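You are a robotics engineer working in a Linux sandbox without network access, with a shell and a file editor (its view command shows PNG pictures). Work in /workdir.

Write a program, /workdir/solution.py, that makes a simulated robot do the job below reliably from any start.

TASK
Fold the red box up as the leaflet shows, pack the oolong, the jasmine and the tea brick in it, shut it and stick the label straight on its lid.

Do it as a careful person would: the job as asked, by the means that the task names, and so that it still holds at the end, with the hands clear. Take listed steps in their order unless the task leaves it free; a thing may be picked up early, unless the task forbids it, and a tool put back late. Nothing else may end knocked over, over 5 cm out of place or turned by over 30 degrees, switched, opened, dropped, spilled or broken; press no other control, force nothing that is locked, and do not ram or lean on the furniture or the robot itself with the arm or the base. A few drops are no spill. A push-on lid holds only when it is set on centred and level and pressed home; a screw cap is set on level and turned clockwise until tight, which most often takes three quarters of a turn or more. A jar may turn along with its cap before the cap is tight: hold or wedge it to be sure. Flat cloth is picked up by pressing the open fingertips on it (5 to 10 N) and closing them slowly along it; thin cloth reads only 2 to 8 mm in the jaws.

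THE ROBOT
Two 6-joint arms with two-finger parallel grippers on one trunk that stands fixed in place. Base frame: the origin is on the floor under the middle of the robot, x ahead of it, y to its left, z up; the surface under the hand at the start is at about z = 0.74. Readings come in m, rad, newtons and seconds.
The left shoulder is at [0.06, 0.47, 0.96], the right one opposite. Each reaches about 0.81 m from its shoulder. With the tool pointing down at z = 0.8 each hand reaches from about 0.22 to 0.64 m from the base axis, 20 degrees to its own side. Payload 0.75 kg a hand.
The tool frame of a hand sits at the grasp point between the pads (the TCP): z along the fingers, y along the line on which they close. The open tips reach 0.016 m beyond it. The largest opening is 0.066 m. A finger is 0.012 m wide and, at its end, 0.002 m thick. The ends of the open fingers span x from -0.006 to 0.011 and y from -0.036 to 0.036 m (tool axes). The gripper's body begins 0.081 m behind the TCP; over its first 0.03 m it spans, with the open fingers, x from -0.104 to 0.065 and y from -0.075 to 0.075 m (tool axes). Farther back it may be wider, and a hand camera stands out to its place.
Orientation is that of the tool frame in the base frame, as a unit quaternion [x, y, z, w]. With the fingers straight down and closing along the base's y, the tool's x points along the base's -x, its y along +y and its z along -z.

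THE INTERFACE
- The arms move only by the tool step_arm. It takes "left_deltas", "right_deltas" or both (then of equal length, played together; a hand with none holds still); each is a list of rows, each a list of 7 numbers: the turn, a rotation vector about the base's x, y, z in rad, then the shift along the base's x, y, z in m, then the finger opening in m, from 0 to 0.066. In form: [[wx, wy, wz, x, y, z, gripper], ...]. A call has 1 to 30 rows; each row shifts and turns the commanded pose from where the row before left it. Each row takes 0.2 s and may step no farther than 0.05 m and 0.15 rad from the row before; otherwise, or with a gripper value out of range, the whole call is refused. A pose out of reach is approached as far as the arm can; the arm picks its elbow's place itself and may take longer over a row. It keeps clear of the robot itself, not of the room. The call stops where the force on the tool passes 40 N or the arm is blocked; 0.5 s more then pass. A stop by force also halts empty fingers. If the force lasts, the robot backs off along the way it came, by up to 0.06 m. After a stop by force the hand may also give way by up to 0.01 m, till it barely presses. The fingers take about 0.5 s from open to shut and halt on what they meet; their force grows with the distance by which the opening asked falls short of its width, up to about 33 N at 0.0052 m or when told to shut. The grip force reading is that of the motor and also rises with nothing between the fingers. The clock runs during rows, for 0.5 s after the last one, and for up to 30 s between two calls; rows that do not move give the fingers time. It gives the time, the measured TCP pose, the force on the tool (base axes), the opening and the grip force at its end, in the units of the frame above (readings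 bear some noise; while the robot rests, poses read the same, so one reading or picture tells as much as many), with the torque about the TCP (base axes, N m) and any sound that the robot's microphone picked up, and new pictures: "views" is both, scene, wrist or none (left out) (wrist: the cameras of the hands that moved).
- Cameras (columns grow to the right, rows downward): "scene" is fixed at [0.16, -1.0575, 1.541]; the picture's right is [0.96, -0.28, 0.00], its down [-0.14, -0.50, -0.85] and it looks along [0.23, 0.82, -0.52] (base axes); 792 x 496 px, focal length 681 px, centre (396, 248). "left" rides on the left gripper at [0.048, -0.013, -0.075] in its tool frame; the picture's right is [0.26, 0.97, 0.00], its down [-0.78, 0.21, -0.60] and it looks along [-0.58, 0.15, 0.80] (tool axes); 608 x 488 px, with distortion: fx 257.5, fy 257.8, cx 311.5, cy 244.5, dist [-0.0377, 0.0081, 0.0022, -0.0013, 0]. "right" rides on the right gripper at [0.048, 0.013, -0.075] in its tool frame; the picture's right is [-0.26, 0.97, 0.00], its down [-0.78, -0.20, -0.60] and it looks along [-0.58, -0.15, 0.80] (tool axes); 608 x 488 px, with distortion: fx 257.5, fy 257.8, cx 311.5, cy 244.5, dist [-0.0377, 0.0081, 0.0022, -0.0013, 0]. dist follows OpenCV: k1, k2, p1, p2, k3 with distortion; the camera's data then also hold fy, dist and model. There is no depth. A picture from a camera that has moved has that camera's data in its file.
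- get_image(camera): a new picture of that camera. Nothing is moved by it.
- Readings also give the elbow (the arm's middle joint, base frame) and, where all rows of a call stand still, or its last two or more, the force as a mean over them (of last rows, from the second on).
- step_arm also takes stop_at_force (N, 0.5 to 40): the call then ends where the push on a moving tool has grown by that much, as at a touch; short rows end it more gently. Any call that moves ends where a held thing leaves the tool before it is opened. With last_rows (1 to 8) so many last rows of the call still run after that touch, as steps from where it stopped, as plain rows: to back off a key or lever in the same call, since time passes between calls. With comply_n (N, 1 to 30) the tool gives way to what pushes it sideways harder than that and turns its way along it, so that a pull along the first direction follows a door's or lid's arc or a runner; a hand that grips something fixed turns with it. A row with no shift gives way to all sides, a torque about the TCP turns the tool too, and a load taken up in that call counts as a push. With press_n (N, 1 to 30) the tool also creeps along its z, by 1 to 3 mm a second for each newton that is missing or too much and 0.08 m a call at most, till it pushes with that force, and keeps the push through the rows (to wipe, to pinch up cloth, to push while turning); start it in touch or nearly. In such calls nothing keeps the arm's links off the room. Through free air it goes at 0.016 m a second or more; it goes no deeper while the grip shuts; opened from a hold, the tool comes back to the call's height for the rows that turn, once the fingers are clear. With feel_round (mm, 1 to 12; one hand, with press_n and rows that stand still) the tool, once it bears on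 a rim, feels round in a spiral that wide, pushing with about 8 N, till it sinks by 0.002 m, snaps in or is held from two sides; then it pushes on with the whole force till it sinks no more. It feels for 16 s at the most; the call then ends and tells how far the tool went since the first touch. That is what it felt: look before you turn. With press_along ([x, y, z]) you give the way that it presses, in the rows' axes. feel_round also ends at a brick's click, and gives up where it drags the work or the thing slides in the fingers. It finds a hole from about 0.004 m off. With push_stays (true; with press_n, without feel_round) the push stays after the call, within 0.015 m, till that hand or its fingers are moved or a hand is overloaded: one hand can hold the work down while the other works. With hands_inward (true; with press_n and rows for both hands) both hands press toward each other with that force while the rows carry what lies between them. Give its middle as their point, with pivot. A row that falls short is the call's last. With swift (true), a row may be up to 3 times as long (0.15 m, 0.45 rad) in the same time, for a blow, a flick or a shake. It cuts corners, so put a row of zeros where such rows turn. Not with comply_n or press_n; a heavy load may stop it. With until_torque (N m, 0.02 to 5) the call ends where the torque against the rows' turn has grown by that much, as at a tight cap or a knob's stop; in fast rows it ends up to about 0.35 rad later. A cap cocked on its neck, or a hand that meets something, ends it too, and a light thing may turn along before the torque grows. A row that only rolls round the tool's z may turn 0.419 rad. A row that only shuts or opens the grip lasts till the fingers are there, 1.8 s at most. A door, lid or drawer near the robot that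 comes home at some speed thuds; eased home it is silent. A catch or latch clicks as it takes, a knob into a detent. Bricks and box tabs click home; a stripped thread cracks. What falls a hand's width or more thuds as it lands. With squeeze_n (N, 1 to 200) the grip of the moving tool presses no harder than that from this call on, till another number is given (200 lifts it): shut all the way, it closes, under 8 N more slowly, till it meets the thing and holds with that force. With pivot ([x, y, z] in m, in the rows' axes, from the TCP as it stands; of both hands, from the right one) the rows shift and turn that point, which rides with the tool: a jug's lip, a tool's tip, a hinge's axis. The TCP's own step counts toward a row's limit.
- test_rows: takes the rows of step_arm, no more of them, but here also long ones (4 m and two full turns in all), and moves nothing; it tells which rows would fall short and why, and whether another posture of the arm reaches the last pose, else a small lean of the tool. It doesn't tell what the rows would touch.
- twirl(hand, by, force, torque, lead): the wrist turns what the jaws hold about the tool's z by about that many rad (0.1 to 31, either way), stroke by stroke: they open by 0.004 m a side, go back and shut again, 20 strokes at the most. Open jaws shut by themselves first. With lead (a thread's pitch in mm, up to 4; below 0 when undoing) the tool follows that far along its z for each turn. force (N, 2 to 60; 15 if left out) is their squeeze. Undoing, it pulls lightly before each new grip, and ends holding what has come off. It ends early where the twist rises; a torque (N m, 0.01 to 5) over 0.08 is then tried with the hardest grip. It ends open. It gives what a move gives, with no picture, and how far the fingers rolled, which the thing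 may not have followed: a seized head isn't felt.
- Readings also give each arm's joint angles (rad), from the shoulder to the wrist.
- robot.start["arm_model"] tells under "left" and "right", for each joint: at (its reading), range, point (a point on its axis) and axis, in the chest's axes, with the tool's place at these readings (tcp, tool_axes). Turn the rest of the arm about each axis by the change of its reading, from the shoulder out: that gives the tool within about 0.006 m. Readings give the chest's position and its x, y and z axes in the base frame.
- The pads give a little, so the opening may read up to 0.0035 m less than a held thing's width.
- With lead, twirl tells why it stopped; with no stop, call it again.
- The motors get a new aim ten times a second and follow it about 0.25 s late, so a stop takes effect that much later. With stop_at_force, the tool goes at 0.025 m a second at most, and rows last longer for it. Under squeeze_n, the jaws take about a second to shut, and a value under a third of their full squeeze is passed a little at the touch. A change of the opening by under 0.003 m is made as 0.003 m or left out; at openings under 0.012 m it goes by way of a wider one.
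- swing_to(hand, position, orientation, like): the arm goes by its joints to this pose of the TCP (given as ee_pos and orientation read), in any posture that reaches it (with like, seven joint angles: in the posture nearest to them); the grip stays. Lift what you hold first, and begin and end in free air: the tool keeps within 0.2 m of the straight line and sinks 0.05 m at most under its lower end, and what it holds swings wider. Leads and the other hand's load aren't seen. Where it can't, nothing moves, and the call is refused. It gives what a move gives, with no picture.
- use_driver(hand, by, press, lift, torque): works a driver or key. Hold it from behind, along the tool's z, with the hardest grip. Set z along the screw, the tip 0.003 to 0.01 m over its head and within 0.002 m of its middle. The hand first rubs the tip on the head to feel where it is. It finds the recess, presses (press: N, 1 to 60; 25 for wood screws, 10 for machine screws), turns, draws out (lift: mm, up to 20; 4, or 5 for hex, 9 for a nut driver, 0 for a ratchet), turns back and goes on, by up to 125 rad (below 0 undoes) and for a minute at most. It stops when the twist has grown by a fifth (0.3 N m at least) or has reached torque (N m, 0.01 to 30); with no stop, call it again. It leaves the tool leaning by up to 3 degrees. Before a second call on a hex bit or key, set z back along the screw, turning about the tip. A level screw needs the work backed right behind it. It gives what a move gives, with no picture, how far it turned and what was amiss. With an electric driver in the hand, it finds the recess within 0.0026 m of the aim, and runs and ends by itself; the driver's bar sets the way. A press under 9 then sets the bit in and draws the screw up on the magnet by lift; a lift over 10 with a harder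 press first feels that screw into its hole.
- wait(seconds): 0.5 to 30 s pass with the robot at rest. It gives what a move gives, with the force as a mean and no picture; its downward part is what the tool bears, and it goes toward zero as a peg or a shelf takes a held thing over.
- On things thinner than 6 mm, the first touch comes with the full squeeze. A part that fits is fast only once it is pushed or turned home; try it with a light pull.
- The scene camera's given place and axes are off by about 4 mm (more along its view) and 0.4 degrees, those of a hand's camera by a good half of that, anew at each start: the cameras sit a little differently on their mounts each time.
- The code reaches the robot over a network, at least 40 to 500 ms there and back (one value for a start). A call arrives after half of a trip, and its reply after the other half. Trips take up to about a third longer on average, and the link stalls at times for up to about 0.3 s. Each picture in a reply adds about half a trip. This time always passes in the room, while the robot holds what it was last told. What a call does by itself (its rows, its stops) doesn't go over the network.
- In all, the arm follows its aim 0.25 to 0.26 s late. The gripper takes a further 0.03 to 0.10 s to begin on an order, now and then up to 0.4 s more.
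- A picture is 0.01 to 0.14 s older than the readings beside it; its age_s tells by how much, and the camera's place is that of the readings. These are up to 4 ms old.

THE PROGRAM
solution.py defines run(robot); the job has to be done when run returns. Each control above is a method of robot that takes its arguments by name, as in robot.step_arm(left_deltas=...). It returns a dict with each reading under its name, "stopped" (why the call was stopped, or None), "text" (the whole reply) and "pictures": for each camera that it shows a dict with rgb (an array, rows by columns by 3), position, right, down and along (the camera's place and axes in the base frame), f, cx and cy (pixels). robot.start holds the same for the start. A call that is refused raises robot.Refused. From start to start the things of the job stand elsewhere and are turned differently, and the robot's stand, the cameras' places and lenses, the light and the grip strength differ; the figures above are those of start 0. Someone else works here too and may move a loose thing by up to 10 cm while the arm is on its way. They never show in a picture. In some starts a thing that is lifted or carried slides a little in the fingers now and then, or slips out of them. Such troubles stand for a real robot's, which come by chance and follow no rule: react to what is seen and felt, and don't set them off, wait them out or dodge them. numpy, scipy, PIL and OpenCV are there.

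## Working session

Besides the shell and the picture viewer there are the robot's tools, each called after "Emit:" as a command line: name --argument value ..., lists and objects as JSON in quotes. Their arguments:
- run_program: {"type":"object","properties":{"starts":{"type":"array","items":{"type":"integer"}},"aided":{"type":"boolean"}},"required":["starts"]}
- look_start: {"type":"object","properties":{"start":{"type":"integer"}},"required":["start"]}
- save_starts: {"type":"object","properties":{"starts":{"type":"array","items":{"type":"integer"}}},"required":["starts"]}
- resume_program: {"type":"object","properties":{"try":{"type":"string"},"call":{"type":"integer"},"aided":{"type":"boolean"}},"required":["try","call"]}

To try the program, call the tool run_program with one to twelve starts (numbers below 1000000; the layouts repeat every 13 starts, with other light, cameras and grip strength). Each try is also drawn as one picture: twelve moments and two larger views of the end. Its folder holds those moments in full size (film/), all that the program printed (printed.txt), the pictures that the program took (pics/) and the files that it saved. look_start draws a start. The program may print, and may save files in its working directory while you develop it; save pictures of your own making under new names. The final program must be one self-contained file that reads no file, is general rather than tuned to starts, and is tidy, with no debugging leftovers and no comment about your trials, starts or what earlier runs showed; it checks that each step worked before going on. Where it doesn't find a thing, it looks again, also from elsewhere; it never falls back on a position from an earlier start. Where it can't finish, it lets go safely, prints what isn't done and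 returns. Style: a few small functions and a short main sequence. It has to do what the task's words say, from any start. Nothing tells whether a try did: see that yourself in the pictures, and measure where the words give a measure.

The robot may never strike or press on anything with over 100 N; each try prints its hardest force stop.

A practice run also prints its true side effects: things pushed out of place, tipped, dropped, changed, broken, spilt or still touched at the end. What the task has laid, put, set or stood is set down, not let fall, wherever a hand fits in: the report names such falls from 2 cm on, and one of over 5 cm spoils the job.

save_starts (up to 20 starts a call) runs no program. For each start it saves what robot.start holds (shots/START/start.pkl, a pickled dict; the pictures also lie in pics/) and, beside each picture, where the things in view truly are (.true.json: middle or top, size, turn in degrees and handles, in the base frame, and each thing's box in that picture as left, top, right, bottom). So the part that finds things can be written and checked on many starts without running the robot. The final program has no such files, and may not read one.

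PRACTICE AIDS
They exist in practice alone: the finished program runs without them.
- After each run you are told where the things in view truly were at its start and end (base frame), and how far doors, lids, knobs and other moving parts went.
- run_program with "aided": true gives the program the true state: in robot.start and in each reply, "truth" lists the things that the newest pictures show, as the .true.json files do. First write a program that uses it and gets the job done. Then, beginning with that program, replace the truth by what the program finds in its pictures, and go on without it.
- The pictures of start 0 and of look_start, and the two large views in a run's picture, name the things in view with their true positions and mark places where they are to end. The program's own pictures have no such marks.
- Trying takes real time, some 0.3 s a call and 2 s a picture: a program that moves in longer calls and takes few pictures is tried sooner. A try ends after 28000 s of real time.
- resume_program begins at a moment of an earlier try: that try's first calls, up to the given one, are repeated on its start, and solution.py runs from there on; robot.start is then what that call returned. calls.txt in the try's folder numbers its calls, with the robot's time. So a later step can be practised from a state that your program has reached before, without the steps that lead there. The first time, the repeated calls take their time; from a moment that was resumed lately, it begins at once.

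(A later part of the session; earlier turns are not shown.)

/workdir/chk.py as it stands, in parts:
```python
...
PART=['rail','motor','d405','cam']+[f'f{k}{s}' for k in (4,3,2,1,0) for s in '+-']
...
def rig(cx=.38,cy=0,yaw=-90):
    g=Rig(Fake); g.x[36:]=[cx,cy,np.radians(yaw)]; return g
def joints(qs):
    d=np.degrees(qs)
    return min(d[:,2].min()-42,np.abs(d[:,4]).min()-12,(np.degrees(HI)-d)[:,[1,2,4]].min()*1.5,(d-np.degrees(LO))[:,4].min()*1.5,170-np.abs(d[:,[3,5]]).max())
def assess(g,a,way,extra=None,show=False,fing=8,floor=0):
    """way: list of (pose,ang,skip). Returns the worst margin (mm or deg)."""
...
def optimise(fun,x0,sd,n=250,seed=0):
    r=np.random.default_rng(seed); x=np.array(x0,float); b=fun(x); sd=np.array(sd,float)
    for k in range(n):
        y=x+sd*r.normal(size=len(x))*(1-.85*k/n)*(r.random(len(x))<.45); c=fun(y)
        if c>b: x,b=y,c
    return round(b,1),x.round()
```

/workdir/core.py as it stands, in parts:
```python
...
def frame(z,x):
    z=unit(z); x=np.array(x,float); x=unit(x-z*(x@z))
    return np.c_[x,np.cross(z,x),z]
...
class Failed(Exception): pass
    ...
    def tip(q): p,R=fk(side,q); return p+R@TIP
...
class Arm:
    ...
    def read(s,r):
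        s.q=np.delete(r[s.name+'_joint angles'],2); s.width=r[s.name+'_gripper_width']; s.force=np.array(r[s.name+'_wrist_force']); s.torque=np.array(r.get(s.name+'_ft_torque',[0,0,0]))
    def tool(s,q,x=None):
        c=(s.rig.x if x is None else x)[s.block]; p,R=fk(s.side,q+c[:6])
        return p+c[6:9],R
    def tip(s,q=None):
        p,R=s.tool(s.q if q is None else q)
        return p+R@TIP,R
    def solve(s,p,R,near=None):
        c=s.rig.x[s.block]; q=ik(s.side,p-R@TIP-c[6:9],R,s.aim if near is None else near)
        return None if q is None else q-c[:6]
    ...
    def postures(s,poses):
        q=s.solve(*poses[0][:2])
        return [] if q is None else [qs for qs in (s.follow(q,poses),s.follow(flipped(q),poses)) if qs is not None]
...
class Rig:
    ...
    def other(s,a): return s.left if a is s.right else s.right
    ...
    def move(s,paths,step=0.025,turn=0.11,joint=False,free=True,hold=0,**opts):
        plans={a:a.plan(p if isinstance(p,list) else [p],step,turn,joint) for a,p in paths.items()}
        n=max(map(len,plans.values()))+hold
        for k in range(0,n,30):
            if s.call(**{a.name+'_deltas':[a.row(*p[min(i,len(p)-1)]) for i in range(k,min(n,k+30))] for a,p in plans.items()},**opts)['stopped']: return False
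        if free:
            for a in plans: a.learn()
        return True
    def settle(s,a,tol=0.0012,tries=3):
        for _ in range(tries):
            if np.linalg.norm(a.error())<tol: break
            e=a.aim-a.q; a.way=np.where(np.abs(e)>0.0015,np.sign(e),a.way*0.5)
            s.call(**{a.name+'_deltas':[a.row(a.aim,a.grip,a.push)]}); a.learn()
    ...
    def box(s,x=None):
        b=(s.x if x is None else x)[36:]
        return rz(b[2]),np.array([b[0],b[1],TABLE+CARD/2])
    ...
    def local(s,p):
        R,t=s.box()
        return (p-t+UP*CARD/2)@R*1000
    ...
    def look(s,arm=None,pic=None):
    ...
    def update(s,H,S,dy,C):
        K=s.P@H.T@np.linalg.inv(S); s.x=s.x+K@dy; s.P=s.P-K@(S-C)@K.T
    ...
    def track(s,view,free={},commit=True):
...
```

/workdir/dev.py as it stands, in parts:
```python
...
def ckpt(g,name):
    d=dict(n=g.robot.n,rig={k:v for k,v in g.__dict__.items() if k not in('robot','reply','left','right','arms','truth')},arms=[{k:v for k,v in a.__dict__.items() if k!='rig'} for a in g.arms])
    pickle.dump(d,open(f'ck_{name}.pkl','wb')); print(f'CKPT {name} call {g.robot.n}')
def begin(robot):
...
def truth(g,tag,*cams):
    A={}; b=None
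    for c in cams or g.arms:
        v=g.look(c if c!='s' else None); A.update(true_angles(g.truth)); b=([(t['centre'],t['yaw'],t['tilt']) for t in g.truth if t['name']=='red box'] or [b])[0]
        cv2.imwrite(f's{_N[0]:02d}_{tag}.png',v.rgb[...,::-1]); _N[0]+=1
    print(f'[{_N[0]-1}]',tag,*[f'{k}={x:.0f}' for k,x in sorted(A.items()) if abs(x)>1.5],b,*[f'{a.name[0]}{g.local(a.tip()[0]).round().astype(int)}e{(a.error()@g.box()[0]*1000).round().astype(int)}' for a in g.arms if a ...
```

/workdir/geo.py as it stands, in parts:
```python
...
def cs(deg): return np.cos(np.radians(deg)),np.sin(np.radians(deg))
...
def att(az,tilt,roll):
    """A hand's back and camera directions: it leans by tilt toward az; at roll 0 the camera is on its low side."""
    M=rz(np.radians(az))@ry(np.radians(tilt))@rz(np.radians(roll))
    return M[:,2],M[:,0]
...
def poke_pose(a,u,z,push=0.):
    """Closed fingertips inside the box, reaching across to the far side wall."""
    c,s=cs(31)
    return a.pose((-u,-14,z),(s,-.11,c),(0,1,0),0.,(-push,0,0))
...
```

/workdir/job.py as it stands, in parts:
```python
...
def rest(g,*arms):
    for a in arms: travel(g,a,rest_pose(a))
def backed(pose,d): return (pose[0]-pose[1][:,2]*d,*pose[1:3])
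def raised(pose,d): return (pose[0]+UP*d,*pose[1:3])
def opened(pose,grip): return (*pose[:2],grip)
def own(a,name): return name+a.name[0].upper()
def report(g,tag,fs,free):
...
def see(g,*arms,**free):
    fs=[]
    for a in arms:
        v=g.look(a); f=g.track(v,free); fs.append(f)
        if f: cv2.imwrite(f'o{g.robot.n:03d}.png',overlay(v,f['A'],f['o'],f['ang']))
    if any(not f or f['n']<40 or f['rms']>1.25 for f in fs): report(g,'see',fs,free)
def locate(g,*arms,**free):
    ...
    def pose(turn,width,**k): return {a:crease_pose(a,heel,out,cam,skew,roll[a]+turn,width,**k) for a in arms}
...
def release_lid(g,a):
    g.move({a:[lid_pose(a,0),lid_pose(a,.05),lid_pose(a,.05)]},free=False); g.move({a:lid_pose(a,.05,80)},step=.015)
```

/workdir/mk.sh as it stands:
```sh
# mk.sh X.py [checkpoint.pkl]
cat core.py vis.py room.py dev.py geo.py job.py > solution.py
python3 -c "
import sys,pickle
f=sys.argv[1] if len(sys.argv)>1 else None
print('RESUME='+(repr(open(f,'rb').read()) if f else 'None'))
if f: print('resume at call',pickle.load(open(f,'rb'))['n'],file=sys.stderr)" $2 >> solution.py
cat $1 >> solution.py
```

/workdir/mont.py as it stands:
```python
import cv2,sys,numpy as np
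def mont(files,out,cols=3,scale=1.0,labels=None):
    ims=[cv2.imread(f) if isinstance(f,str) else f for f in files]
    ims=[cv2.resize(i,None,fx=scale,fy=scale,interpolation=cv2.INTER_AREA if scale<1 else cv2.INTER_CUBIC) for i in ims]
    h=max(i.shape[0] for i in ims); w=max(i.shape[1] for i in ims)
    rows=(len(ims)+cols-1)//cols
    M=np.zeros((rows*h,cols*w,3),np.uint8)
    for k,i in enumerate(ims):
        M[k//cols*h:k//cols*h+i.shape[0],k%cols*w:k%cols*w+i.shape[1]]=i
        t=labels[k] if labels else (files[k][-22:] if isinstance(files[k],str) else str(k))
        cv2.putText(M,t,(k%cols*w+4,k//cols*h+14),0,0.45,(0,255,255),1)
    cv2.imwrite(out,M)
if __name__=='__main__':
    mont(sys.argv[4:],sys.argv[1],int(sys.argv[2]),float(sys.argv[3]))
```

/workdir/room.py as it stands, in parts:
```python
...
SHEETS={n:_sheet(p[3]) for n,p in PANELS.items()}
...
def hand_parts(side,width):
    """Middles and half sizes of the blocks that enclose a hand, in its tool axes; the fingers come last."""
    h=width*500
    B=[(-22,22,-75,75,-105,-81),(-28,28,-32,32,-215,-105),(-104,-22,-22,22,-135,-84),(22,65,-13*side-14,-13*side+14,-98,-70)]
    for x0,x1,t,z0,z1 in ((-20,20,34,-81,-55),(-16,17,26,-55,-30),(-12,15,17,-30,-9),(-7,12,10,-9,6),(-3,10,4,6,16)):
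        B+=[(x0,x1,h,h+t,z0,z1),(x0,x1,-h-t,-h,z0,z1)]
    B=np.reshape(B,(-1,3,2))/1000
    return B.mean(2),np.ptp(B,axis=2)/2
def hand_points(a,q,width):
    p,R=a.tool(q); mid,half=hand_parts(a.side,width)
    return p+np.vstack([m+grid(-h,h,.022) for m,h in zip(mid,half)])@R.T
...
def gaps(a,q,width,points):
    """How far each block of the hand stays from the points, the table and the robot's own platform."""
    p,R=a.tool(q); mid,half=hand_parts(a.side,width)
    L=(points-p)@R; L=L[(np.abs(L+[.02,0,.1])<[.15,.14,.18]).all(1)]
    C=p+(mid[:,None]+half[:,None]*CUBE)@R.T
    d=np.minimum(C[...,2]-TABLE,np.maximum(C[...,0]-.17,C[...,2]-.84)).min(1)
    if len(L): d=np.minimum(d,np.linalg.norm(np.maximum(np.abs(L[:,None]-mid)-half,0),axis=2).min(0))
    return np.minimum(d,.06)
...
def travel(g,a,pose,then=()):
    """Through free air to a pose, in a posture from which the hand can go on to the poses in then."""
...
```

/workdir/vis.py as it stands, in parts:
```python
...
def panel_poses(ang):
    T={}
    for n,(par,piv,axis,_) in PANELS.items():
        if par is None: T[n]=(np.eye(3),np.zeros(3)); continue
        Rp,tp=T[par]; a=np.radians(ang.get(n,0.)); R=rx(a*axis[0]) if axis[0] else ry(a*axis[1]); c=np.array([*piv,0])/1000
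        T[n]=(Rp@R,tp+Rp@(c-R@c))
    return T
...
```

Emit:
resume_program --try "044_start7" --call 326 --aided true

```text
start 7: the program ran to its end; ended at 754 s after 64 calls; force stops 6, the hardest at 41 N; side effects: none; picture: runs/046_start7/film.png
truly, at the start (base frame, m): red box middle [0.358, -0.025, 0.741], turned -88.0 degrees; oolong middle [0.382, 0.275, 0.758], turned -54.0 degrees; red box inside top [0.362, -0.025, 0.743], turned -88.0 degrees; jasmine middle [0.301, 0.354, 0.758], turned 36.0 degrees; tea brick middle [0.54, 0.345, 0.751], turned 130.0 degrees; label middle [0.579, -0.317, 0.815], turned -82.0 degrees; red box front wall middle [0.281, -0.029, 0.741], turned to 0.0 degrees (shut 90.0, open 0.0); red box right outer wall middle [0.363, -0.144, 0.741], turned to -0.0 degrees (shut 90.0, open 0.0); red box right front ear middle [0.287, -0.141, 0.741], turned to -0.0 degrees (shut 90.0, open 0.0); red box back wall middle [0.435, -0.022, 0.741], turned to -0.0 degrees (shut 90.0, open 0.0); red box right wall top middle [0.364, -0.173, 0.741], turned to -0.0 degrees (shut 90.0, open 0.0); red box right back ear middle [0.438, -0.134, 0.741], turned to 0.0 degrees (shut 90.0, open 0.0); red box right inner wall middle [0.365, -0.201, 0.741], turned to 0.0 degrees (shut 90.0, open 0.0); red box left outer wall middle [0.353, 0.094, 0.741], turned to -0.0 degrees (shut 90.0, open 0.0); red box left front ear middle [0.278, 0.084, 0.741], turned to -0.0 degrees (shut 90.0, open 0.0); red box lid middle [0.51, -0.019, 0.741], turned to -0.0 degrees (shut 90.0, open 0.0)
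truly, at the end (base frame, m): red box middle [0.377, 0.055, 0.741], turned -106.0 degrees; oolong middle [0.406, 0.418, 0.758], turned -53.0 degrees; red box inside top [0.381, 0.054, 0.743], turned -106.0 degrees; jasmine middle [0.301, 0.354, 0.758], turned 36.0 degrees; tea brick middle [0.54, 0.345, 0.751], turned 130.0 degrees; label middle [0.579, -0.317, 0.815], turned -82.0 degrees; red box left inner wall middle [0.406, 0.16, 0.804], turned to 64.6 degrees (shut 90.0, open 0.0); red box right lid wing middle [0.401, -0.056, 0.843], turned to -1.1 degrees (shut 90.0, open 0.0); red box left wall top middle [0.411, 0.177, 0.784], turned to 24.2 degrees (shut 90.0, open 0.0); red box left front ear middle [0.373, 0.151, 0.766], turned to 88.2 degrees (shut 90.0, open 0.0); red box left lid wing middle [0.455, 0.138, 0.843], turned to 1.2 degrees (shut 90.0, open 0.0); red box left outer wall middle [0.407, 0.161, 0.761], turned to 50.3 degrees (shut 90.0, open 0.0); red box right wall top middle [0.352, -0.031, 0.792], turned to 92.9 degrees (shut 90.0, open 0.0); red box right outer wall middle [0.351, -0.035, 0.767], turned to 89.5 degrees (shut 90.0, open 0.0); red box left back ear middle [0.43, 0.134, 0.766], turned to 89.1 degrees (shut 90.0, open 0.0); red box right inner wall middle [0.353, -0.028, 0.767], turned to 86.3 degrees (shut 90.0, open 0.0)
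truly, parts that move: red box front wall turns from 90 (shut) to 0 (open) degrees: 0 at the start, 0 to 89.5 on the way, 89.5 at the end; red box right outer wall turns from 90 (shut) to 0 (open) degrees: -0 at the start, -0 to 89.5 on the way, 89.5 at the end; red box right front ear turns from 90 (shut) to 0 (open) degrees: -0 at the start, -0 to -0 on the way, -0 at the end; red box back wall turns from 90 (shut) to 0 (open) degrees: -0 at the start, -0 to 90.5 on the way, 89.7 at the end; red box right wall top turns from 90 (shut) to 0 (open) degrees: -0 at the start, -0 to 93.2 on the way, 92.9 at the end; red box right back ear turns from 90 (shut) to 0 (open) degrees: 0 at the start, 0 to 89.4 on the way, 89.4 at the end; red box right inner wall turns from 90 (shut) to 0 (open) degrees: 0 at the start, 0 to 86.3 on the way, 86.3 at the end; red box left outer wall turns from 90 (shut) to 0 (open) degrees: -0 at the start, -0 to 91 on the way, 50.3 at the end
mmanded pose is now the measured one
    373 l F[-2.1 -3.1  3. ] T[ 8.9 21.1 17. ] w3.1 g0.1 p[-75.4  20.6  51.4] e[0. 0. 0.] r[0. 0. 0.] r F[ 3.4 -1.7  4.8] T[ 8.  6. -4.] w1.2 g0.5 p[-86.6  -0.1  46.3] e[0. 0. 0.] r[0. 0. 0.]
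[9] press back=90 bearL=88 fearL=88 front=89 innerL=104 outerL=78 topL=22 wingL=4 ([0.386, 0.055, 0.741], -93.0, 0) l[-75  21  51]e[0 0 0] r[-87   0  46]e[0 0 0]
STOPPED stopped in row 10 (right hand): the force on the tool passed its limit at 40 N (the readings are from after the stop) (hand on the other arm); the commanded pose is now the measured one
    375 l F[-1.5 -1.6  1.1] T[-4.  2.  1.] w3.3 g0.1 p[-74.3  20.9  52.9] e[0. 0. 0.] r[0. 0. 0.] r F[ 5.8 -4.8  0.3] T[19.9 13.1 -3. ] w0.0 g0.0 p[-86.5  -0.9  43.3] e[0. 0. 0.] r[0. 0. 0.]
[10] press back=90 bearL=89 fearL=89 front=89 innerL=98 outerL=79 topL=29 ([0.385, 0.056, 0.741], -94.0, 0) l[-74  21  53]e[0 0 0] r[-86  -1  43]e[0 0 0]
STOPPED stopped in row 11 (right hand): the force on the tool passed its limit at 40 N (the readings are from after the stop); the commanded pose is now the measured one
    377 l F[-1.7 -0.9  1.2] T[-4.  7.  4.] w3.3 g0.0 p[-73.9  21.   52.9] e[0. 0. 0.] r[0. 0. 0.] r F[ 7.1 -4.5  3.7] T[18.9 17.1  0. ] w0.5 g1.8 p[-87.8  -1.6  40.2] e[0. 0. 0.] r[0. 0. 0.]
[11] press back=90 bearL=89 fearL=89 front=89 innerL=111 outerL=81 topL=18 ([0.384, 0.056, 0.741], -95.0, 0) l[-74  21  53]e[0 0 0] r[-88  -2  40]e[0 0 0]
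    379 l F[-12.    8.7  21. ] T[-58.6 -60.3  36. ] w2.8 g0.0 p[-73.8  20.6  52.2] e[-4.8  3.6  0.2] r[-1.   1.4  1. ] r F[26.7 -0.4 19.1] T[-16.8 -41.1   7. ] w0.4 g1.4 p[-89.   -1.6  40. ] e[-4.  12.4 25. ] r[ 0.4  2.9 -1.6]
[12] press back=90 bearL=89 fearL=89 front=89 innerL=115 lid=-2 outerL=82 topL=16 wingL=5 ([0.383, 0.057, 0.741], -95.0, 0) l[-74  21  52]e[-5  4  0] r[-89  -2  40]e[-4 12 25]
    381 l F[1.9 2.6 2.3] T[-9.2 39.9 16. ] w3.6 g0.9 p[-69.7  11.4  52.8] e[-0.7 -5.6  0.8] r[ 1.4  1.7 -1.9] r F[-6.5  4.9 -2.9] T[-1.  1. -1.] w0.0 g0.1 p[-71.2 -15.6  15.3] e[ 2.8 -1.6 -0.7] r[ 0.4 -0.2  0.7]
    382 r F[ 0.3  0.2 -6.4] T[ 7.9 18.  -9. ] w0.0 g0.0 p[-48.2 -13.3 106.6] e[ 1.8  0.7 -3.4] r[-0.2 -0.1 -0. ]
    383 l F[ 3.1  6.6 -5.7] T[ -6.9 -25.   -3. ] w3.4 g0.0 p[-108.6   15.3   92.1] e[ 1.4 -1.7  2.1] r[-0.  -0.3 -0.1]
   locate 0.77 [(102, 1.0), (57, 1.3)] lid=-5/nan [-12.4   2.5  16.7]
[14] end bearL=89 fearL=88 innerL=65 innerR=86 outerL=50 outerR=90 topL=24 topR=93 ([0.377, 0.055, 0.741], -106.0, 0)
CKPT sides call 390
```

```bash
cd /workdir; cut -c1-250 runs/046_start7/printed.txt | head -32; python3 mont.py v/a.png 3 0.62 runs/046_start7/s03* runs/046_start7/s04* runs/046_start7/s05* runs/046_start7/s06* runs/046_start7/s07* runs/046_start7/s11*
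```

```text
   locate 0.85 [(205, 1.0), (126, 1.1)] innerL=22/19 [ 0.4  1.5 12. ]
  width 0.0018
   see [(45, 1.3)] innerL=24/19 [-1.9  2.9 -5.9]
[0] caught bearL=89 fearL=88 innerL=59 innerR=86 outerL=5 outerR=90 topL=10 topR=93 ([0.379, 0.025, 0.741], -89.0, 0) l[-151  -21   29]e[-1  1 -1] r[70 51 88]e[ 3 -1  0]
  width 0.0019
[1] raised bearL=89 fearL=89 innerL=22 innerR=86 outerL=85 topR=93 ([0.377, 0.026, 0.743], -89.0, 1) l[-91 -21  83]e[-3  1 -3] r[69 51 89]e[ 2 -2  1]
[2] let back=90 bearR=89 innerL=29 innerR=86 outerR=89 topR=93 ([0.376, 0.027, 0.744], -89.0, 1) r[70 50 88]e[ 3 -2  0]
CKPT raisedL call 353
[3] upright bearL=89 fearL=89 innerL=29 outerL=87 outerR=89 topR=93 ([0.376, 0.026, 0.743], -89.0, 1) l[-99  18  61]e[-2  1  1] r[70 50 89]e[ 2 -2  1]
[4] over bearL=102 fearL=102 innerL=36 outerL=91 outerR=89 topL=24 topR=93 ([0.377, 0.023, 0.742], -89.0, 0) l[-83  22  67]e[-7  5  3] r[72 51 88]e[ 5 -1  0]
[5] bar bearL=95 fearL=92 innerL=72 outerL=71 outerR=89 topL=49 topR=93 ([0.377, 0.023, 0.741], -89.0, 0) l[-70  12  57]e[ 4 -5  3] r[72 51 88]e[ 5 -1  0]
    364 r F[10.8 -6.3  1. ] T[-17.9 -16.1   9. ] w0.0 g25.7 p[-50.7 -14.8 102.3] e[-0.7 -0.8  2.3] r[0.4 0.2 0.1]
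    365 r F[ 20.5 -10.6  18.5] T[ 9.9 18.1  0. ] w0.0 g26.0 p[-71.7  -5.2  47. ] e[-5.7  8.8 27. ] r[ 1.3  2.3 -0.1]
    366 l F[-7.1 -5.1 15.7] T[-38.1  20.8 -10. ] w3.4 g0.1 p[-73.5  15.6  53.7] e[-0.5 -1.4  1.7] r[ 0.6  1.3 -1.1]
STOPPED stopped in row 5 (right hand): the force on the tool passed its limit at 40 N (the readings are from after the stop); the commanded pose is now the measured one
    367 l F[ 0.6 -1.6  1. ] T[-1.1 10.   8. ] w3.3 g0.1 p[-73.4  17.7  51. ] e[0. 0. 0.] r[0. 0. 0.] r F[-8.   4.2  1. ] T[15.9  9.1 -2. ] w0.0 g0.0 p[-81.9  -2.4  48.8] e[0. 0. 0.] r[0. 0. 0.]
[6] in back=90 bearL=89 fearL=88 front=89 innerL=94 outerL=75 topL=30 ([0.387, 0.051, 0.741], -91.0, 0) l[-73  18  51]e[0 0 0] r[-82  -2  49]e[0 0 0]
STOPPED stopped in row 12 (right hand): the force on the tool passed its limit at 40 N (the readings are from after the stop); the commanded pose is now the measured one
    369 l F[-2.6 -3.2  1.5] T[-1.  6.  5.] w3.3 g0.1 p[-73.9  18.2  51.5] e[0. 0. 0.] r[0. 0. 0.] r F[ 4.5 -3.1  3.7] T[19.9 11.1 -3. ] w0.2 g0.8 p[-82.9  -1.9  46. ] e[0. 0. 0.] r[0. 0. 0.]
[7] press back=90 bearL=88 fearL=88 front=89 innerL=101 outerL=77 topL=23 ([0.387, 0.052, 0.741], -91.0, 0) l[-74  18  52]e[0 0 0] r[-83  -2  46]e[0 0 0]
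STOPPED stopped in row 10 (right hand): the force on the tool passed its limit at 41 N (the readings are from after the stop); the commanded pose is now the measured one
    371 l F[-1.9 -1.5  0.3] T[ 0. -6.  3.] w3.3 g0.2 p[-74.4  19.7  51.9] e[0. 0. 0.] r[0. 0. 0.] r F[-6.5  3.8  2.6] T[-13.9 -21.1  10. ] w0.1 g0.2 p[-84.8  -1.2  46.3] e[0. 0. 0.] r[0. 0. 0.]
[8] press back=90 bearL=89 fearL=89 front=89 innerL=99 outerL=77 topL=26 ([0.387, 0.054, 0.741], -92.0, 0) l[-74  20  52]e[0 0 0] r[-85  -1  46]e[0 0 0]
STOPPED stopped in row 11 (right hand): the force on the tool passed its limit at 40 N (the readings are from after the stop); the commanded pose is now the measured one
    373 l F[-2.1 -3.1  3. ] T[ 8.9 21.1 17. ] w3.1 g0.1 p[-75.4  20.6  51.4] e[0. 0. 0.] r[0. 0. 0.] r F[ 3.4 -1.7  4.8] T[ 8.  6. -4.] w1.2 g0.5 p[-86.6  -0.1  46.3] e[0. 0. 0.] r[0. 0. 0.]
[9] press back=90 bearL=88 fearL=88 front=89 innerL=104 outerL=78 topL=22 wingL=4 ([0.386, 0.055, 0.741], -93.0, 0) l[-75  21  51]e[0 0 0] r[-87   0  46]e[0 0 0]
STOPPED stopped in row 10 (right hand): the force on the tool passed its limit at 40 N (the readings are from after the stop) (hand on the other arm); the commanded pose is now the measured one
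    375 l F[-1.5 -1.6  1.1] T[-4.  2.  1.] w3.3 g0.1 p[-74.3  20.9  52.9] e[0. 0. 0.] r[0. 0. 0.] r F[ 5.8 -4.8  0.3] T[19.9 13.1 -3. ] w0.0 g0.0 p[-86.5  -0.9  43.3] e[0. 0. 0.] r[0. 0. 0.]
[10] press back=90 bearL=89 fearL=89 front=89 innerL=98 outerL=79 topL=29 ([0.385, 0.056, 0.741], -94.0, 0) l[-74  21  53]e[0 0 0] r[-86  -1  43]e[0 0 0]
STOPPED stopped in row 11 (right hand): the force on the tool passed its limit at 40 N (the readings are from after the stop); the commanded pose is now the measured one
    377 l F[-1.7 -0.9  1.2] T[-4.  7.  4.] w3.3 g0.0 p[-73.9  21.   52.9] e[0. 0. 0.] r[0. 0. 0.] r F[ 7.1 -4.5  3.7] T[18.9 17.1  0. ] w0.5 g1.8 p[-87.8  -1.6  40.2] e[0. 0. 0.] r[0. 0. 0.]
[11] press back=90 bearL=89 fearL=89 front=89 innerL=111 outerL=81 topL=18 ([0.384, 0.056, 0.741], -95.0, 0) l[-74  21  53]e[0 0 0] r[-88  -2  40]e[0 0 0]
```

View /workdir/v/a.png

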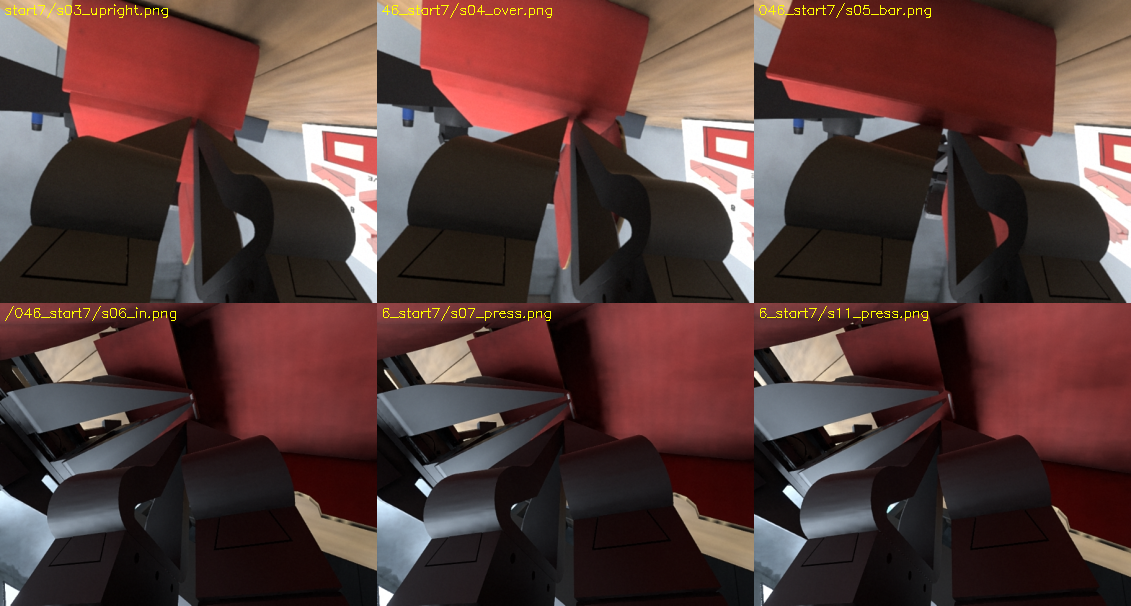

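```bash
cd /workdir
grep -n "def roll_side" -A22 runs/037_start7/solution.py | cut -c1-220; grep -n "^ROLL" runs/037_start7/solution.py; cut -c1-220 runs/037_start7/printed.txt | tail -22; cut -c1-200 runs/044_start7/printed.txt | grep -n "SOUND\|^\["
```

```text
715:def roll_side(g,a):
716-    names=[own(a,n) for n in ('outer','top','inner')]
717-    way=[side_pose(a,u,z,4,w,-1) for u,z,w in ROLL]
718-    travel(g,a,raised(way[0],.05),way); g.move({a:way[0]})
719-    g.move({a:way[1:5]},free=False,step=.008); truth(g,'up',a)
720-    g.move({a:way[5:9]},free=False,step=.006); truth(g,'down',a)
721-    g.move({a:way[9:]},free=False,step=.004); truth(g,'near',a)
722-    g.move({a:side_pose(a,90,24,4,0)},free=False,hold=4,squeeze_n=200); print('  width',a.width); truth(g,'pinched',a)
723-    for k in range(2):
724-        g.move({a:side_pose(a,90,36,4,16)},free=False,hold=2); g.move({a:side_pose(a,90,36,4,0)},free=False,hold=5,squeeze_n=8)
725-        g.move({a:side_pose(a,90,22,4,0,push=(0,0,-10))},free=False,step=.004,hold=2); print('  width',a.width); truth(g,'dragged',a)
726-    g.ang.update(zip(names,(90,90,90)))
727-def stroke_pose(a,v,slant,z,grip,push=0.):
728-    c,s=cs(slant)
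729-    return a.pose((90.5,v,z),(.03,-s,c),(0,c,s),grip,(0,0,-push))
730-def stroke(g,a,v,slant,z,to,push):
731-    """Draw a folded ear down between the pads, which pulls its wall upright."""
732-    g.move({a:stroke_pose(a,v,slant,z,.03)},step=.012); g.settle(a)
733-    g.move({a:stroke_pose(a,v,slant,z,.014)},free=False,hold=1); g.move({a:stroke_pose(a,v,slant,z,0)},free=False,hold=9,squeeze_n=4); print('  width',a.width)
734-    g.move({a:[stroke_pose(a,v,slant,to+2,0,5),stroke_pose(a,v,slant,to,0,push)]},free=False,step=.004); truth(g,'stroked',a)
735-def unstroke(g,a,v,slant,z):
736-    g.move({a:stroke_pose(a,v,slant,z,.03)},free=False,hold=2,squeeze_n=200)
737-RESUME=b'\x80\x04\x95D\x89\x00\x00\x00\x00\x00\x00}\x94(\x8c\x01n\x94M\x04\x01\x8c\x03rig\x94}\x94(\x8c\x01x\x94\x8c\x16numpy._core.multiarray\x94\x8c\x0c_reconstruct\x94\x93\x94\x8c\x05numpy\x94\x8c\x07ndarray\x94\x
576:ROLL=((172,76,62),(150,78,62),(125,86,62),(100,88,62),(82,84,62),(66,72,62),(58,57,62),(56,44,62),(57,34,60),(58,32,38),(66,26,30),(76,24,20))
  width 0.0027
[0] stroked bearL=88 bearR=86 fearL=88 fearR=85 innerL=19 innerR=19 ([0.383, 0.027, 0.741], -92.0, 0) l[-92  11   7]e[-1 -2  1] r[ 93 -15  13]e[2 3 1]
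[1] front bearL=88 bearR=86 fearL=88 fearR=85 innerL=19 ([0.383, 0.027, 0.742], -92.0, 0) l[-92  11   7]e[-1 -2  1] r[ 92 -16  73]e[ 1  2 -2]
   see [(6, 1.5)] innerR=20/19 [ -3.    0.8 -24.6]
[2] caught bearL=89 bearR=86 fearL=88 fearR=85 innerL=19 innerR=54 outerR=7 topR=12 ([0.384, 0.029, 0.741], -92.0, 0) l[-94  12   7]e[-3 -2  1] r[153 -20  30]e[3 2 0]
  width 0.0019
[3] raised bearL=89 fearL=88 fearR=89 innerL=19 innerR=19 outerL=3 outerR=86 ([0.383, 0.029, 0.746], -93.0, 3) l[-93  12   7]e[-2 -2  1] r[ 90 -23  86]e[ 3 -1  0]
[4] let back=89 bearL=89 fearL=88 innerL=19 innerR=29 ([0.383, 0.028, 0.743], -93.0, 1) l[-93  12   7]e[-2 -2  1]
CKPT raisedR call 286
[5] up bearL=89 fearL=88 fearR=89 innerL=19 innerR=40 outerR=84 topR=4 ([0.383, 0.028, 0.741], -93.0, 0) l[-93  12   7]e[-2 -2  1] r[114 -22  83]e[2 0 1]
[6] down bearL=89 bearR=90 fearL=88 fearR=90 innerL=19 innerR=116 outerR=90 topR=12 ([0.383, 0.028, 0.741], -93.0, 0) l[-93  12   7]e[-2 -2  1] r[ 87 -21  34]e[0 1 2]
[7] near bearL=89 bearR=90 fearL=88 fearR=90 innerL=19 innerR=135 outerR=91 topR=25 ([0.383, 0.028, 0.741], -93.0, 0) l[-93  12   7]e[-2 -2  1] r[ 84 -20  28]e[-2  2  5]
  width 0.0109
[8] pinched bearL=89 bearR=90 fearL=88 fearR=90 innerL=19 innerR=128 outerR=91 topR=45 ([0.383, 0.028, 0.741], -93.0, 0) l[-93  12   7]e[-2 -2  1] r[ 88 -21  28]e[-2  1  4]
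  width 0.0104
[9] dragged bearL=89 bearR=90 fearL=88 fearR=90 innerL=19 innerR=122 outerR=90 topR=55 ([0.381, 0.027, 0.741], -93.0, 0) l[-92  11   7]e[-1 -2  1] r[ 89 -25  21]e[-1 -3 -1]
  width 0.0097
[10] dragged bearL=89 bearR=90 fearL=88 fearR=90 innerL=19 innerR=122 outerR=90 topR=56 ([0.381, 0.027, 0.741], -93.0, 0) l[-92  11   7]e[-1 -3  1] r[ 90 -24  24]e[ 0 -2  2]
CKPT sideR call 304
[11] open bearL=89 bearR=89 fearL=88 fearR=89 innerL=19 innerR=110 outerR=87 topR=39 ([0.381, 0.027, 0.742], -93.0, 0) l[-92  11   7]e[-1 -3  1] r[ 89 -22  27]e[-1  0  1]
4:[0] in back=86 bearR=90 fearL=88 front=86 innerR=122 outerR=90 topR=54 ([0.382, 0.034, 0.743], -93.0, 1) l[81 -9 14]e[ 1  1 -1] r[65 14 58]e[-3  0  6]
6:SOUND ['heard: click']
7:[1] in back=88 bearR=89 fearL=88 front=88 innerR=90 outerR=90 topR=90 ([0.382, 0.034, 0.746], -93.0, 3) l[ 83 -11  10]e[-2 -1 -5] r[66 15 55]e[-1  1  3]
10:[2] press back=88 bearR=89 fearL=88 front=88 innerR=89 outerR=90 topR=92 ([0.383, 0.033, 0.745], -93.0, 2) l[ 84 -11  11]e[-1 -1 -4] r[66 15 54]e[0 1 3]
12:[3] press back=88 bearR=89 fearL=88 front=88 innerR=85 outerR=90 topR=96 ([0.381, 0.032, 0.743], -93.0, 1) l[ 86 -13  11]e[ 1 -3 -4] r[66 13 54]e[ 0 -1  3]
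14:[4] press back=88 bearR=89 fearL=88 front=88 innerR=85 outerR=90 topR=95 ([0.378, 0.03, 0.741], -91.0, 0) l[ 88 -15  12]e[ 3 -5 -3] r[66 12 54]e[ 0 -2  3]
16:[5] back back=88 bearR=89 fearL=88 front=88 innerR=86 outerR=90 topR=94 ([0.376, 0.03, 0.741], -91.0, 0) l[ 72 -10  15]e[-2  0 -1] r[66 11 54]e[ 0 -3  2]
19:[6] off back=88 bearR=89 front=88 innerR=86 outerR=89 topR=93 ([0.376, 0.03, 0.742], -91.0, 0) l[ 51  -7 113]e[1 3 3] r[110  14  88]e[ 0  0 -2]
```

```bash
cd /workdir; cat > t.py <<'E'
exec(open('chk.py').read())
import sys
def pinch(a,u,z,w,v,front,out=4,tip=0):
    c,s=cs(out); d=-tip*w/2; cf,sf=cs(front)
    return a.pose((u+c*d,v,z-s*d),(s*cf,-sf,c*cf),(s*sf,cf,c*sf),w/1000)
def press(b,u,z,v,yaw,tilt,roll):
    back,cam=att(-yaw,tilt,90+roll)
    return b.pose((-u,v,z),back,cam,0.)
def ev(x,show=False,boxes=((.38,.045),(.36,.025),(.40,.06))):
    vp,front,v0,yaw,tilt,roll=x; out=[]
    for cx,cy in boxes:
      g=rig(cx,cy)
      for a in g.arms:
        b=g.other(a); k=a.name[0].upper(); o=b.name[0].upper()
        ang=dict(front=89,back=89,fearL=89,fearR=89,bearL=89,bearR=89,**{'outer'+k:90,'top'+k:60,'inner'+k:120})
        ang.update({'outer'+o:90,'top'+o:90,'inner'+o:90})
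        skip=[n+k for n in('outer','top','inner','fear','bear')]
        p=pinch(a,90,24,10,vp,front); sh=['none'] if show else False
        m1=assess(g,a,[(pinch(a,57,34,60,vp,front,tip=-1),ang,skip),(p,ang,skip)],show=sh,fing=4)
        q=a.solve(*p[:2])
        if q is None: out.append(-100); continue
        H=hand_points(a,q,.01)
        m2=assess(g,b,[(press(b,100,70,v0,yaw,tilt,roll),ang,skip),(press(b,100,55,v0,yaw,tilt,roll),ang,skip)],extra=H,show=sh,fing=2)
        out+=[m1,m2]
    # slope of the lowest edge of the finger along u
    back,cam=att(-yaw,tilt,90+roll); R=frame(-back,cam); sl=[]
    for xs in(0,1):
        for ys in (1,-1):
            A=R@[(-5.5,6)[xs],4*ys,0]; B=R@[(-23.5,17.5)[xs],34*ys,-61]; sl.append((A[2]+.2*(B-A)[2],np.degrees(np.arctan2((B-A)[2],(B-A)[0]))))
    slope=min(sl)[1]
    if show: print(np.round(out),'slope',slope)
    return -3*np.log(np.exp(-np.array(out)/3).sum())-max(0,slope-2)*.7
if __name__=='__main__':
    r=optimise(lambda x:ev(x,boxes=((.38,.045),)),[-14,28,22,20,66,0],[5,6,6,8,4,12],n=260,seed=int(sys.argv[1])); print(r); ev(r[1],True,boxes=((.38,.045),))
E
(timeout 550 python3 t.py 0 > /tmp/a.txt &  timeout 550 python3 t.py 1 > /tmp/b.txt; wait); cat /tmp/a.txt /tmp/b.txt
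```

```text
(np.float64(-4.2), array([ -9.,  14.,   8.,   6.,  66., -30.]))
  {} [  52   29  105  -15   34 -116] low 101 cam:24 f2+:26 f3+:29
  {} [  51   30  106  -16   33 -116] low 93 f3+:22 f3-:23 f2+:24
  joints 21
  {} [ 54  55  72 -71 -29  -5] low 41 d405:0 rail:1 f3-:2
  {} [ 54  57  71 -69 -29  -7] low 26 rail:0 d405:0 f3-:2
  joints 16
  {} [  58   40   85  -14   45 -112] low 101 cam:24 f2-:26 f3-:29
  {} [  58   41   85  -14   44 -112] low 93 f3-:22 f3+:23 f2-:24
  joints 32
  {} [ 47  45  95 -61 -38 -22] low 41 d405:0 rail:1 f3+:2
  {} [ 47  47  94 -60 -39 -24] low 26 rail:0 d405:0 f3+:2
  joints 26
[19. -2. 20. -2.] slope -3.5286937608195044
(np.float64(-4.2), array([28., 40., 10.,  6., 65.,  2.]))
  {} [ 58  33 112 -76  32 -54] low 37 f0+:27
  {} [ 57  34 112 -79  32 -52] low 29 f4+:24 f4-:25 d405:26
  joints 20
  {} [ 54  55  72 107  28 146] low 42 cam:0 d405:1 f3-:2
  {} [ 54  57  71 109  29 143] low 27 rail:0 d405:0 cam:0
  joints 16
  {} [ 64  43  91 -59  40 -70] low 37 f0-:27
  {} [ 63  43  91 -61  39 -68] low 29 f4-:24 f4+:25 d405:26
  joints 27
  {} [ 47  45  94 117  37 128] low 42 cam:0 d405:1 f3+:2
  {} [ 47  47  93 119  38 126] low 27 rail:0 d405:0 cam:0
  joints 25
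[19. -2. 22. -2.] slope -1.7010294059098257
```

```bash
cd /workdir; cat >> chk.py <<'E'
def depth(a,q,width,points):
    """Signed gap (mm) of each block of the hand to the points."""
    p,R=a.tool(q); mid,half=hand_parts(a.side,width); L=(points-p)@R
    if not len(L): return np.full(len(mid),60.)
    D=np.abs(L[:,None]-mid)-half
    d=np.linalg.norm(np.maximum(D,0),axis=2)
    return np.minimum(d.min(0)*1000,60)-1.5*np.sqrt((d==0).sum(0))
def clear(g,a,pose,ang,skip=(),extra={},show=False,fing=4,q=None):
    """Soft least margin of one pose; returns (margin,q)."""
    o=a.postures([pose])
    if not o: return -80.,None
    q=max(o,key=joints)[0]; w=pose[2] or 0; Rb,tb=g.box(); T=panel_poses(ang)
    obs={n:(SHEETS[n]@R[:,:2].T+t)@Rb.T+tb for n,(R,t) in T.items() if n not in skip and n!='base'}; obs.update(extra)
    rows=[(joints(q[None]),'joints')]; f=np.r_[[0]*4,[fing]*6,[fing*2]*4]
    for n,P in obs.items():
        d=depth(a,q,w,P)+f; k=d.argmin(); rows.append((d[k],n+'/'+PART[k]))
    d=gaps(a,q,w,np.zeros((0,3)))*1000; d[4:]+=20; rows.append((d.min()-3,'floor/'+PART[d.argmin()]))
    rows.sort()
    if show: print('  ',a.name[0],np.degrees(q).round().astype(int),*[f'{n}:{d:.0f}' for d,n in rows[:4]])
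    return softmin([r[0] for r in rows]),q
def softmin(v,k=2.5): v=np.array(v,float); m=v.min(); return m-k*np.log(np.exp(-(v-m)/k).sum())
E
cat > t.py <<'E'
exec(open('chk.py').read())
import sys
def pinch(a,u,z,w,v,front,out=4,tip=0):
    c,s=cs(out); d=-tip*w/2; cf,sf=cs(front)
    return a.pose((u+c*d,v,z-s*d),(s*cf,-sf,c*cf),(s*sf,cf,c*sf),w/1000)
def press(b,u,z,v,yaw,tilt,roll):
    back,cam=att(-yaw,tilt,90+roll)
    return b.pose((-u,v,z),back,cam,0.)
def ev(x,show=False,boxes=((.38,.045),)):
    vp,front,v0,yaw,tilt,roll=x; out=[]
    for cx,cy in boxes:
      g=rig(cx,cy)
      for a in (g.arms if show else g.arms[:1]):
        b=g.other(a); k=a.name[0].upper(); o=b.name[0].upper()
        ang=dict(front=89,back=89,fearL=89,fearR=89,bearL=89,bearR=89,**{'outer'+k:90,'top'+k:60,'inner'+k:120})
        ang.update({'outer'+o:90,'top'+o:90,'inner'+o:90})
        skip=[n+k for n in('outer','top','inner','fear','bear')]
        m1,q=clear(g,a,pinch(a,90,24,10,vp,front),ang,skip,show=show)
        if q is None: out.append(-100); continue
        m2,_=clear(g,b,press(b,100,55,v0,yaw,tilt,roll),ang,skip,{'hand':hand_points(a,q,.01)},show=show)
        out+=[m1,m2]
    back,cam=att(-yaw,tilt,90+roll); R=frame(-back,cam); sl=[]
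    for xs in(0,1):
        for ys in (1,-1):
            A=R@[(-5.5,6)[xs],4*ys,0]; B=R@[(-23.5,17.5)[xs],34*ys,-61]; sl.append((A[2]+.2*(B-A)[2],np.degrees(np.arctan2((B-A)[2],(B-A)[0]))))
    slope=min(sl)[1]
    if show: print(np.round(out),'slope',slope)
    return softmin(out)-max(0,slope-2)*.7
if __name__=='__main__':
  for x0 in ([[-14,28,22,20,66,0],[-14,28,22,30,66,-60]],[[-14,28,22,30,66,50],[-14,28,22,30,66,170]])[int(sys.argv[1])]:
    r=optimise(ev,x0,[6,8,8,10,4,15],n=500); print(r); ev(r[1],True)
E
(timeout 550 python3 t.py 0 > /tmp/a.txt &  timeout 550 python3 t.py 1 > /tmp/b.txt; wait); cat /tmp/a.txt /tmp/b.txt
```

```text
(np.float64(1.2), array([-20.,  40.,  -8.,   8.,  65.,  29.]))
   l [ 64  31 118 -79  34 -45] front/f2+:1 floor/d405:8 joints:22 back/rail:60
   r [ 56  55  76 119  27 108] hand/rail:8 lid/cam:8 front/d405:9 joints:15
   r [ 69  41  97 -62  41 -61] front/f2-:1 floor/d405:8 joints:29 back/rail:60
   l [ 50  46  98 127  37  92] hand/rail:8 lid/cam:8 front/d405:9 floor/rail:22
[1. 6. 1. 6.] slope -4.880144427530661
(np.float64(0.9), array([-16.,  48.,  -0.,  14.,  64., -50.]))
   l [ 67  35 119 -90  42 -32] front/f2+:1 floor/d405:7 joints:30 back/rail:60
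   r [ 58  54  76 -52 -21   2] hand/f3+:8 front/rail:8 lid/rail:8 joints:9
   r [ 71  43  98 -74  46 -49] front/f2-:1 floor/d405:7 joints:34 back/rail:60
   l [ 51  45  98 -44 -33 -12] hand/f3-:8 front/rail:8 lid/rail:8 tuck/rail:16
[1. 5. 1. 5.] slope 1.3913228306743257
(np.float64(1.5), array([-15.,  45.,  -1.,  14.,  63.,  39.]))
   l [ 65  33 118 -87  38 -36] front/f3+:2 floor/d405:9 joints:26 back/rail:60
   r [ 58  54  76 127  20  94] front/d405:7 hand/rail:8 joints:8 lid/cam:9
   r [ 70  42  97 -70  44 -54] front/f3-:2 floor/d405:9 joints:32 back/rail:60
   l [ 51  45  99 136  32  79] front/d405:7 hand/rail:8 lid/cam:9 joints:20
[2. 5. 2. 5.] slope -2.626036697809485
(np.float64(-4.5), array([-14.,  18.,  16.,   6.,  73., 184.]))
   l [  54   29  109  -25   30 -105] front/f3+:15 joints:18 wingL/cam:36 lid/cam:38
   r [ 52  61  70 -59 -36 129] lid/d405:-4 floor/rail:8 joints:11 hand/rail:12
   r [  60   40   88  -21   41 -105] front/f3-:15 joints:29 wingR/cam:36 lid/cam:38
   l [ 45  52  92 -55 -47 117] lid/d405:-4 floor/rail:8 hand/rail:12 back/d405:14
[14. -5. 15. -5.] slope -9.932167395992181
```

```bash
cd /workdir
cat >> geo.py <<'E'
def fork_pose(a,u,z,lean=66,push=(0,0,0),width=44,roll=36):
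    """From outside: the lower fingertip at u and z on the side wall, the upper finger over its ridge."""
    (c,s),(cr,sr)=cs(lean),cs(roll); low,v=np.array([c,0,-s]),np.array([0,1.,0])
    return a.pose(np.array([u,-4,z])-(cr*low-sr*v)*width/2,(s,0,c),cr*v+sr*low,width/1000,push)
FORK=((175,36),(150,36),(125,37),(105,38),(95,38))
POKE=((57,72),(57,48),(58,36),(63,26),(70,20))
E
python3 - <<'E'
s=open('/workdir/job.py').read()
s=s.replace("""    fs=[]
    for a in arms:
        v=g.look(a); f=g.track(v,free); fs.append(f)
""","""    fs=[]
    for a in arms:
        p=g.local(a.tip()[0]); v=g.look(a); f=g.track(v,free); fs.append(f); d=g.local(a.tip()[0])-p
        if np.abs(d).max()>2.5: print('   see moved',a.name[0],d)
""")
s+='''def fork_side(g,a):
    names=[own(a,n) for n in ('outer','top','inner')]; way=[fork_pose(a,*k) for k in FORK]
    travel(g,a,backed(way[0],.03),way); see(g,a,**dict(zip(names,(6,3,6)))); g.move({a:way[0]}); g.settle(a)
    g.move({a:way[1:]},free=False,step=.008); truth(g,'upright',a)
    g.move({a:[fork_pose(a,94,28,push=(-1,0,-2)),fork_pose(a,94,22,push=(-1,0,-4))]},free=False,step=.004); truth(g,'fork',a)
    g.ang.update(zip(names,(90,25,85)))
def latch_side(g,a):
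    b=g.other(a); way=[poke_pose(b,*k) for k in POKE]
    travel(g,b,raised(way[0],.03),way); g.move({b:way},free=False,step=.007); g.clicks=0; truth(g,'in',b)
    for down,side in ((4,1),(6,2.5),(6,4),(9,4),(3,4),(7,5),(11,5)):
        g.move({a:fork_pose(a,94,20,push=(.5-side,0,-down)),b:poke_pose(b,85 if side>1 else 80,15,side)},free=False,step=.003,hold=1); truth(g,'press',b)
        if g.clicks: break
    g.move({b:poke_pose(b,74,16),a:fork_pose(a,95,20,push=(0,0,-4))},free=False)
    g.move({b:[way[-1],way[1],raised(way[0],.04)]},free=False,step=.015); g.move({a:[fork_pose(a,99,30),fork_pose(a,150,55)]},free=False)
    g.ang.update(zip([own(a,n) for n in ('outer','top','inner')],(89.5,93,86)))
'''
open('/workdir/job.py','w').write(s)
E
cat > t.py <<'E'
exec(open('chk.py').read())
for box in ((.38,.045),(.38,.02),(.42,.06)):
  g=rig(*box)
  for a in g.arms:
    b=g.other(a); k=a.name[0].upper()
    ang=dict(front=89,back=89,fearL=89,fearR=89,bearL=89,bearR=89,outerL=90,outerR=90,topL=90,topR=90,innerL=90,innerR=90)
    skip=[n+k for n in('outer','top','inner','fear','bear')]
    clear(g,a,fork_pose(a,175,36),ang,skip,show=True)
    m,q=clear(g,a,fork_pose(a,94,20),ang,skip,show=True)
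    clear(g,b,poke_pose(b,85,15),ang,skip,{'hand':hand_points(a,q,.044)},show=True)
E
python3 t.py
cat > e.py <<'E'
def run(robot):
    g=begin(robot); L,R=g.arms; g.loud=0
    fork_side(g,L); release_lid(g,R); g.loud=1; latch_side(g,L); g.loud=0
    rest(g,L,R); locate(g,L,R,lid=5); truth(g,'end'); ckpt(g,'sides')
E
sh mk.sh e.py runs/046_start7/ck_raisedL.pkl
```

```text
   l [ 11  37 123 -89 -64 -32] floor/rail:23 joints:47 wingL/f0+:59 back/rail:60
   l [ 24  42 117 -77 -59 -31] floor/rail:7 wingL/f3+:9 lid/f2+:25 back/f2+:26
   r [  60   60   54   15   37 -128] front/rail:5 joints:12 hand/f0-:14 lid/cam:15
   r [ 25  39 117 -78 -58 -28] floor/rail:23 joints:44 wingR/f0-:59 back/rail:60
   r [ 35  45 106 -70 -52 -24] floor/rail:7 wingR/f3-:9 lid/f2-:25 back/f2-:26
   l [  55   45   84 -150  -24   32] front/rail:5 joints:12 hand/f0+:14 lid/cam:15
   l [ 15  37 122 -85 -62 -31] floor/rail:23 joints:46 wingL/f0+:59 back/rail:60
   l [ 27  42 114 -75 -57 -29] floor/rail:7 wingL/f3+:9 lid/f2+:25 back/f2+:26
   r [  59   55   64   19   32 -132] front/rail:5 hand/f0-:14 lid/cam:15 joints:20
   r [ 21  38 119 -80 -60 -29] floor/rail:23 joints:45 wingR/f0-:59 back/rail:60
   r [ 32  44 109 -72 -54 -26] floor/rail:7 wingR/f3-:9 lid/f2-:25 back/f2-:26
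   l [  57   49   77   25   27 -141] front/rail:5 hand/f0+:14 joints:15 lid/cam:15
   l [  7  40 114 -95 -65 -26] floor/rail:23 joints:43 wingL/f0+:59 back/rail:60
   l [ 19  44 109 -84 -60 -25] floor/rail:7 wingL/f3+:9 lid/f2+:25 back/f2+:26
   r [ 24  43 106 -82 -57 -20] floor/rail:23 joints:38 wingR/f0-:59 back/rail:60
   r [ 34  49  95 -77 -51 -16] floor/rail:7 wingR/f3-:9 lid/f2-:25 back/f2-:26
   l [  50   47   80 -149  -28   27] front/rail:5 hand/f0+:14 lid/cam:15 joints:16
resume at call 353
```

```bash
cd /workdir; sed -i 's/np.array(\[u,-4,z\])/np.array([u,-8,z])/' geo.py; sh mk.sh e.py runs/046_start7/ck_raisedL.pkl
```

```text
resume at call 353
```

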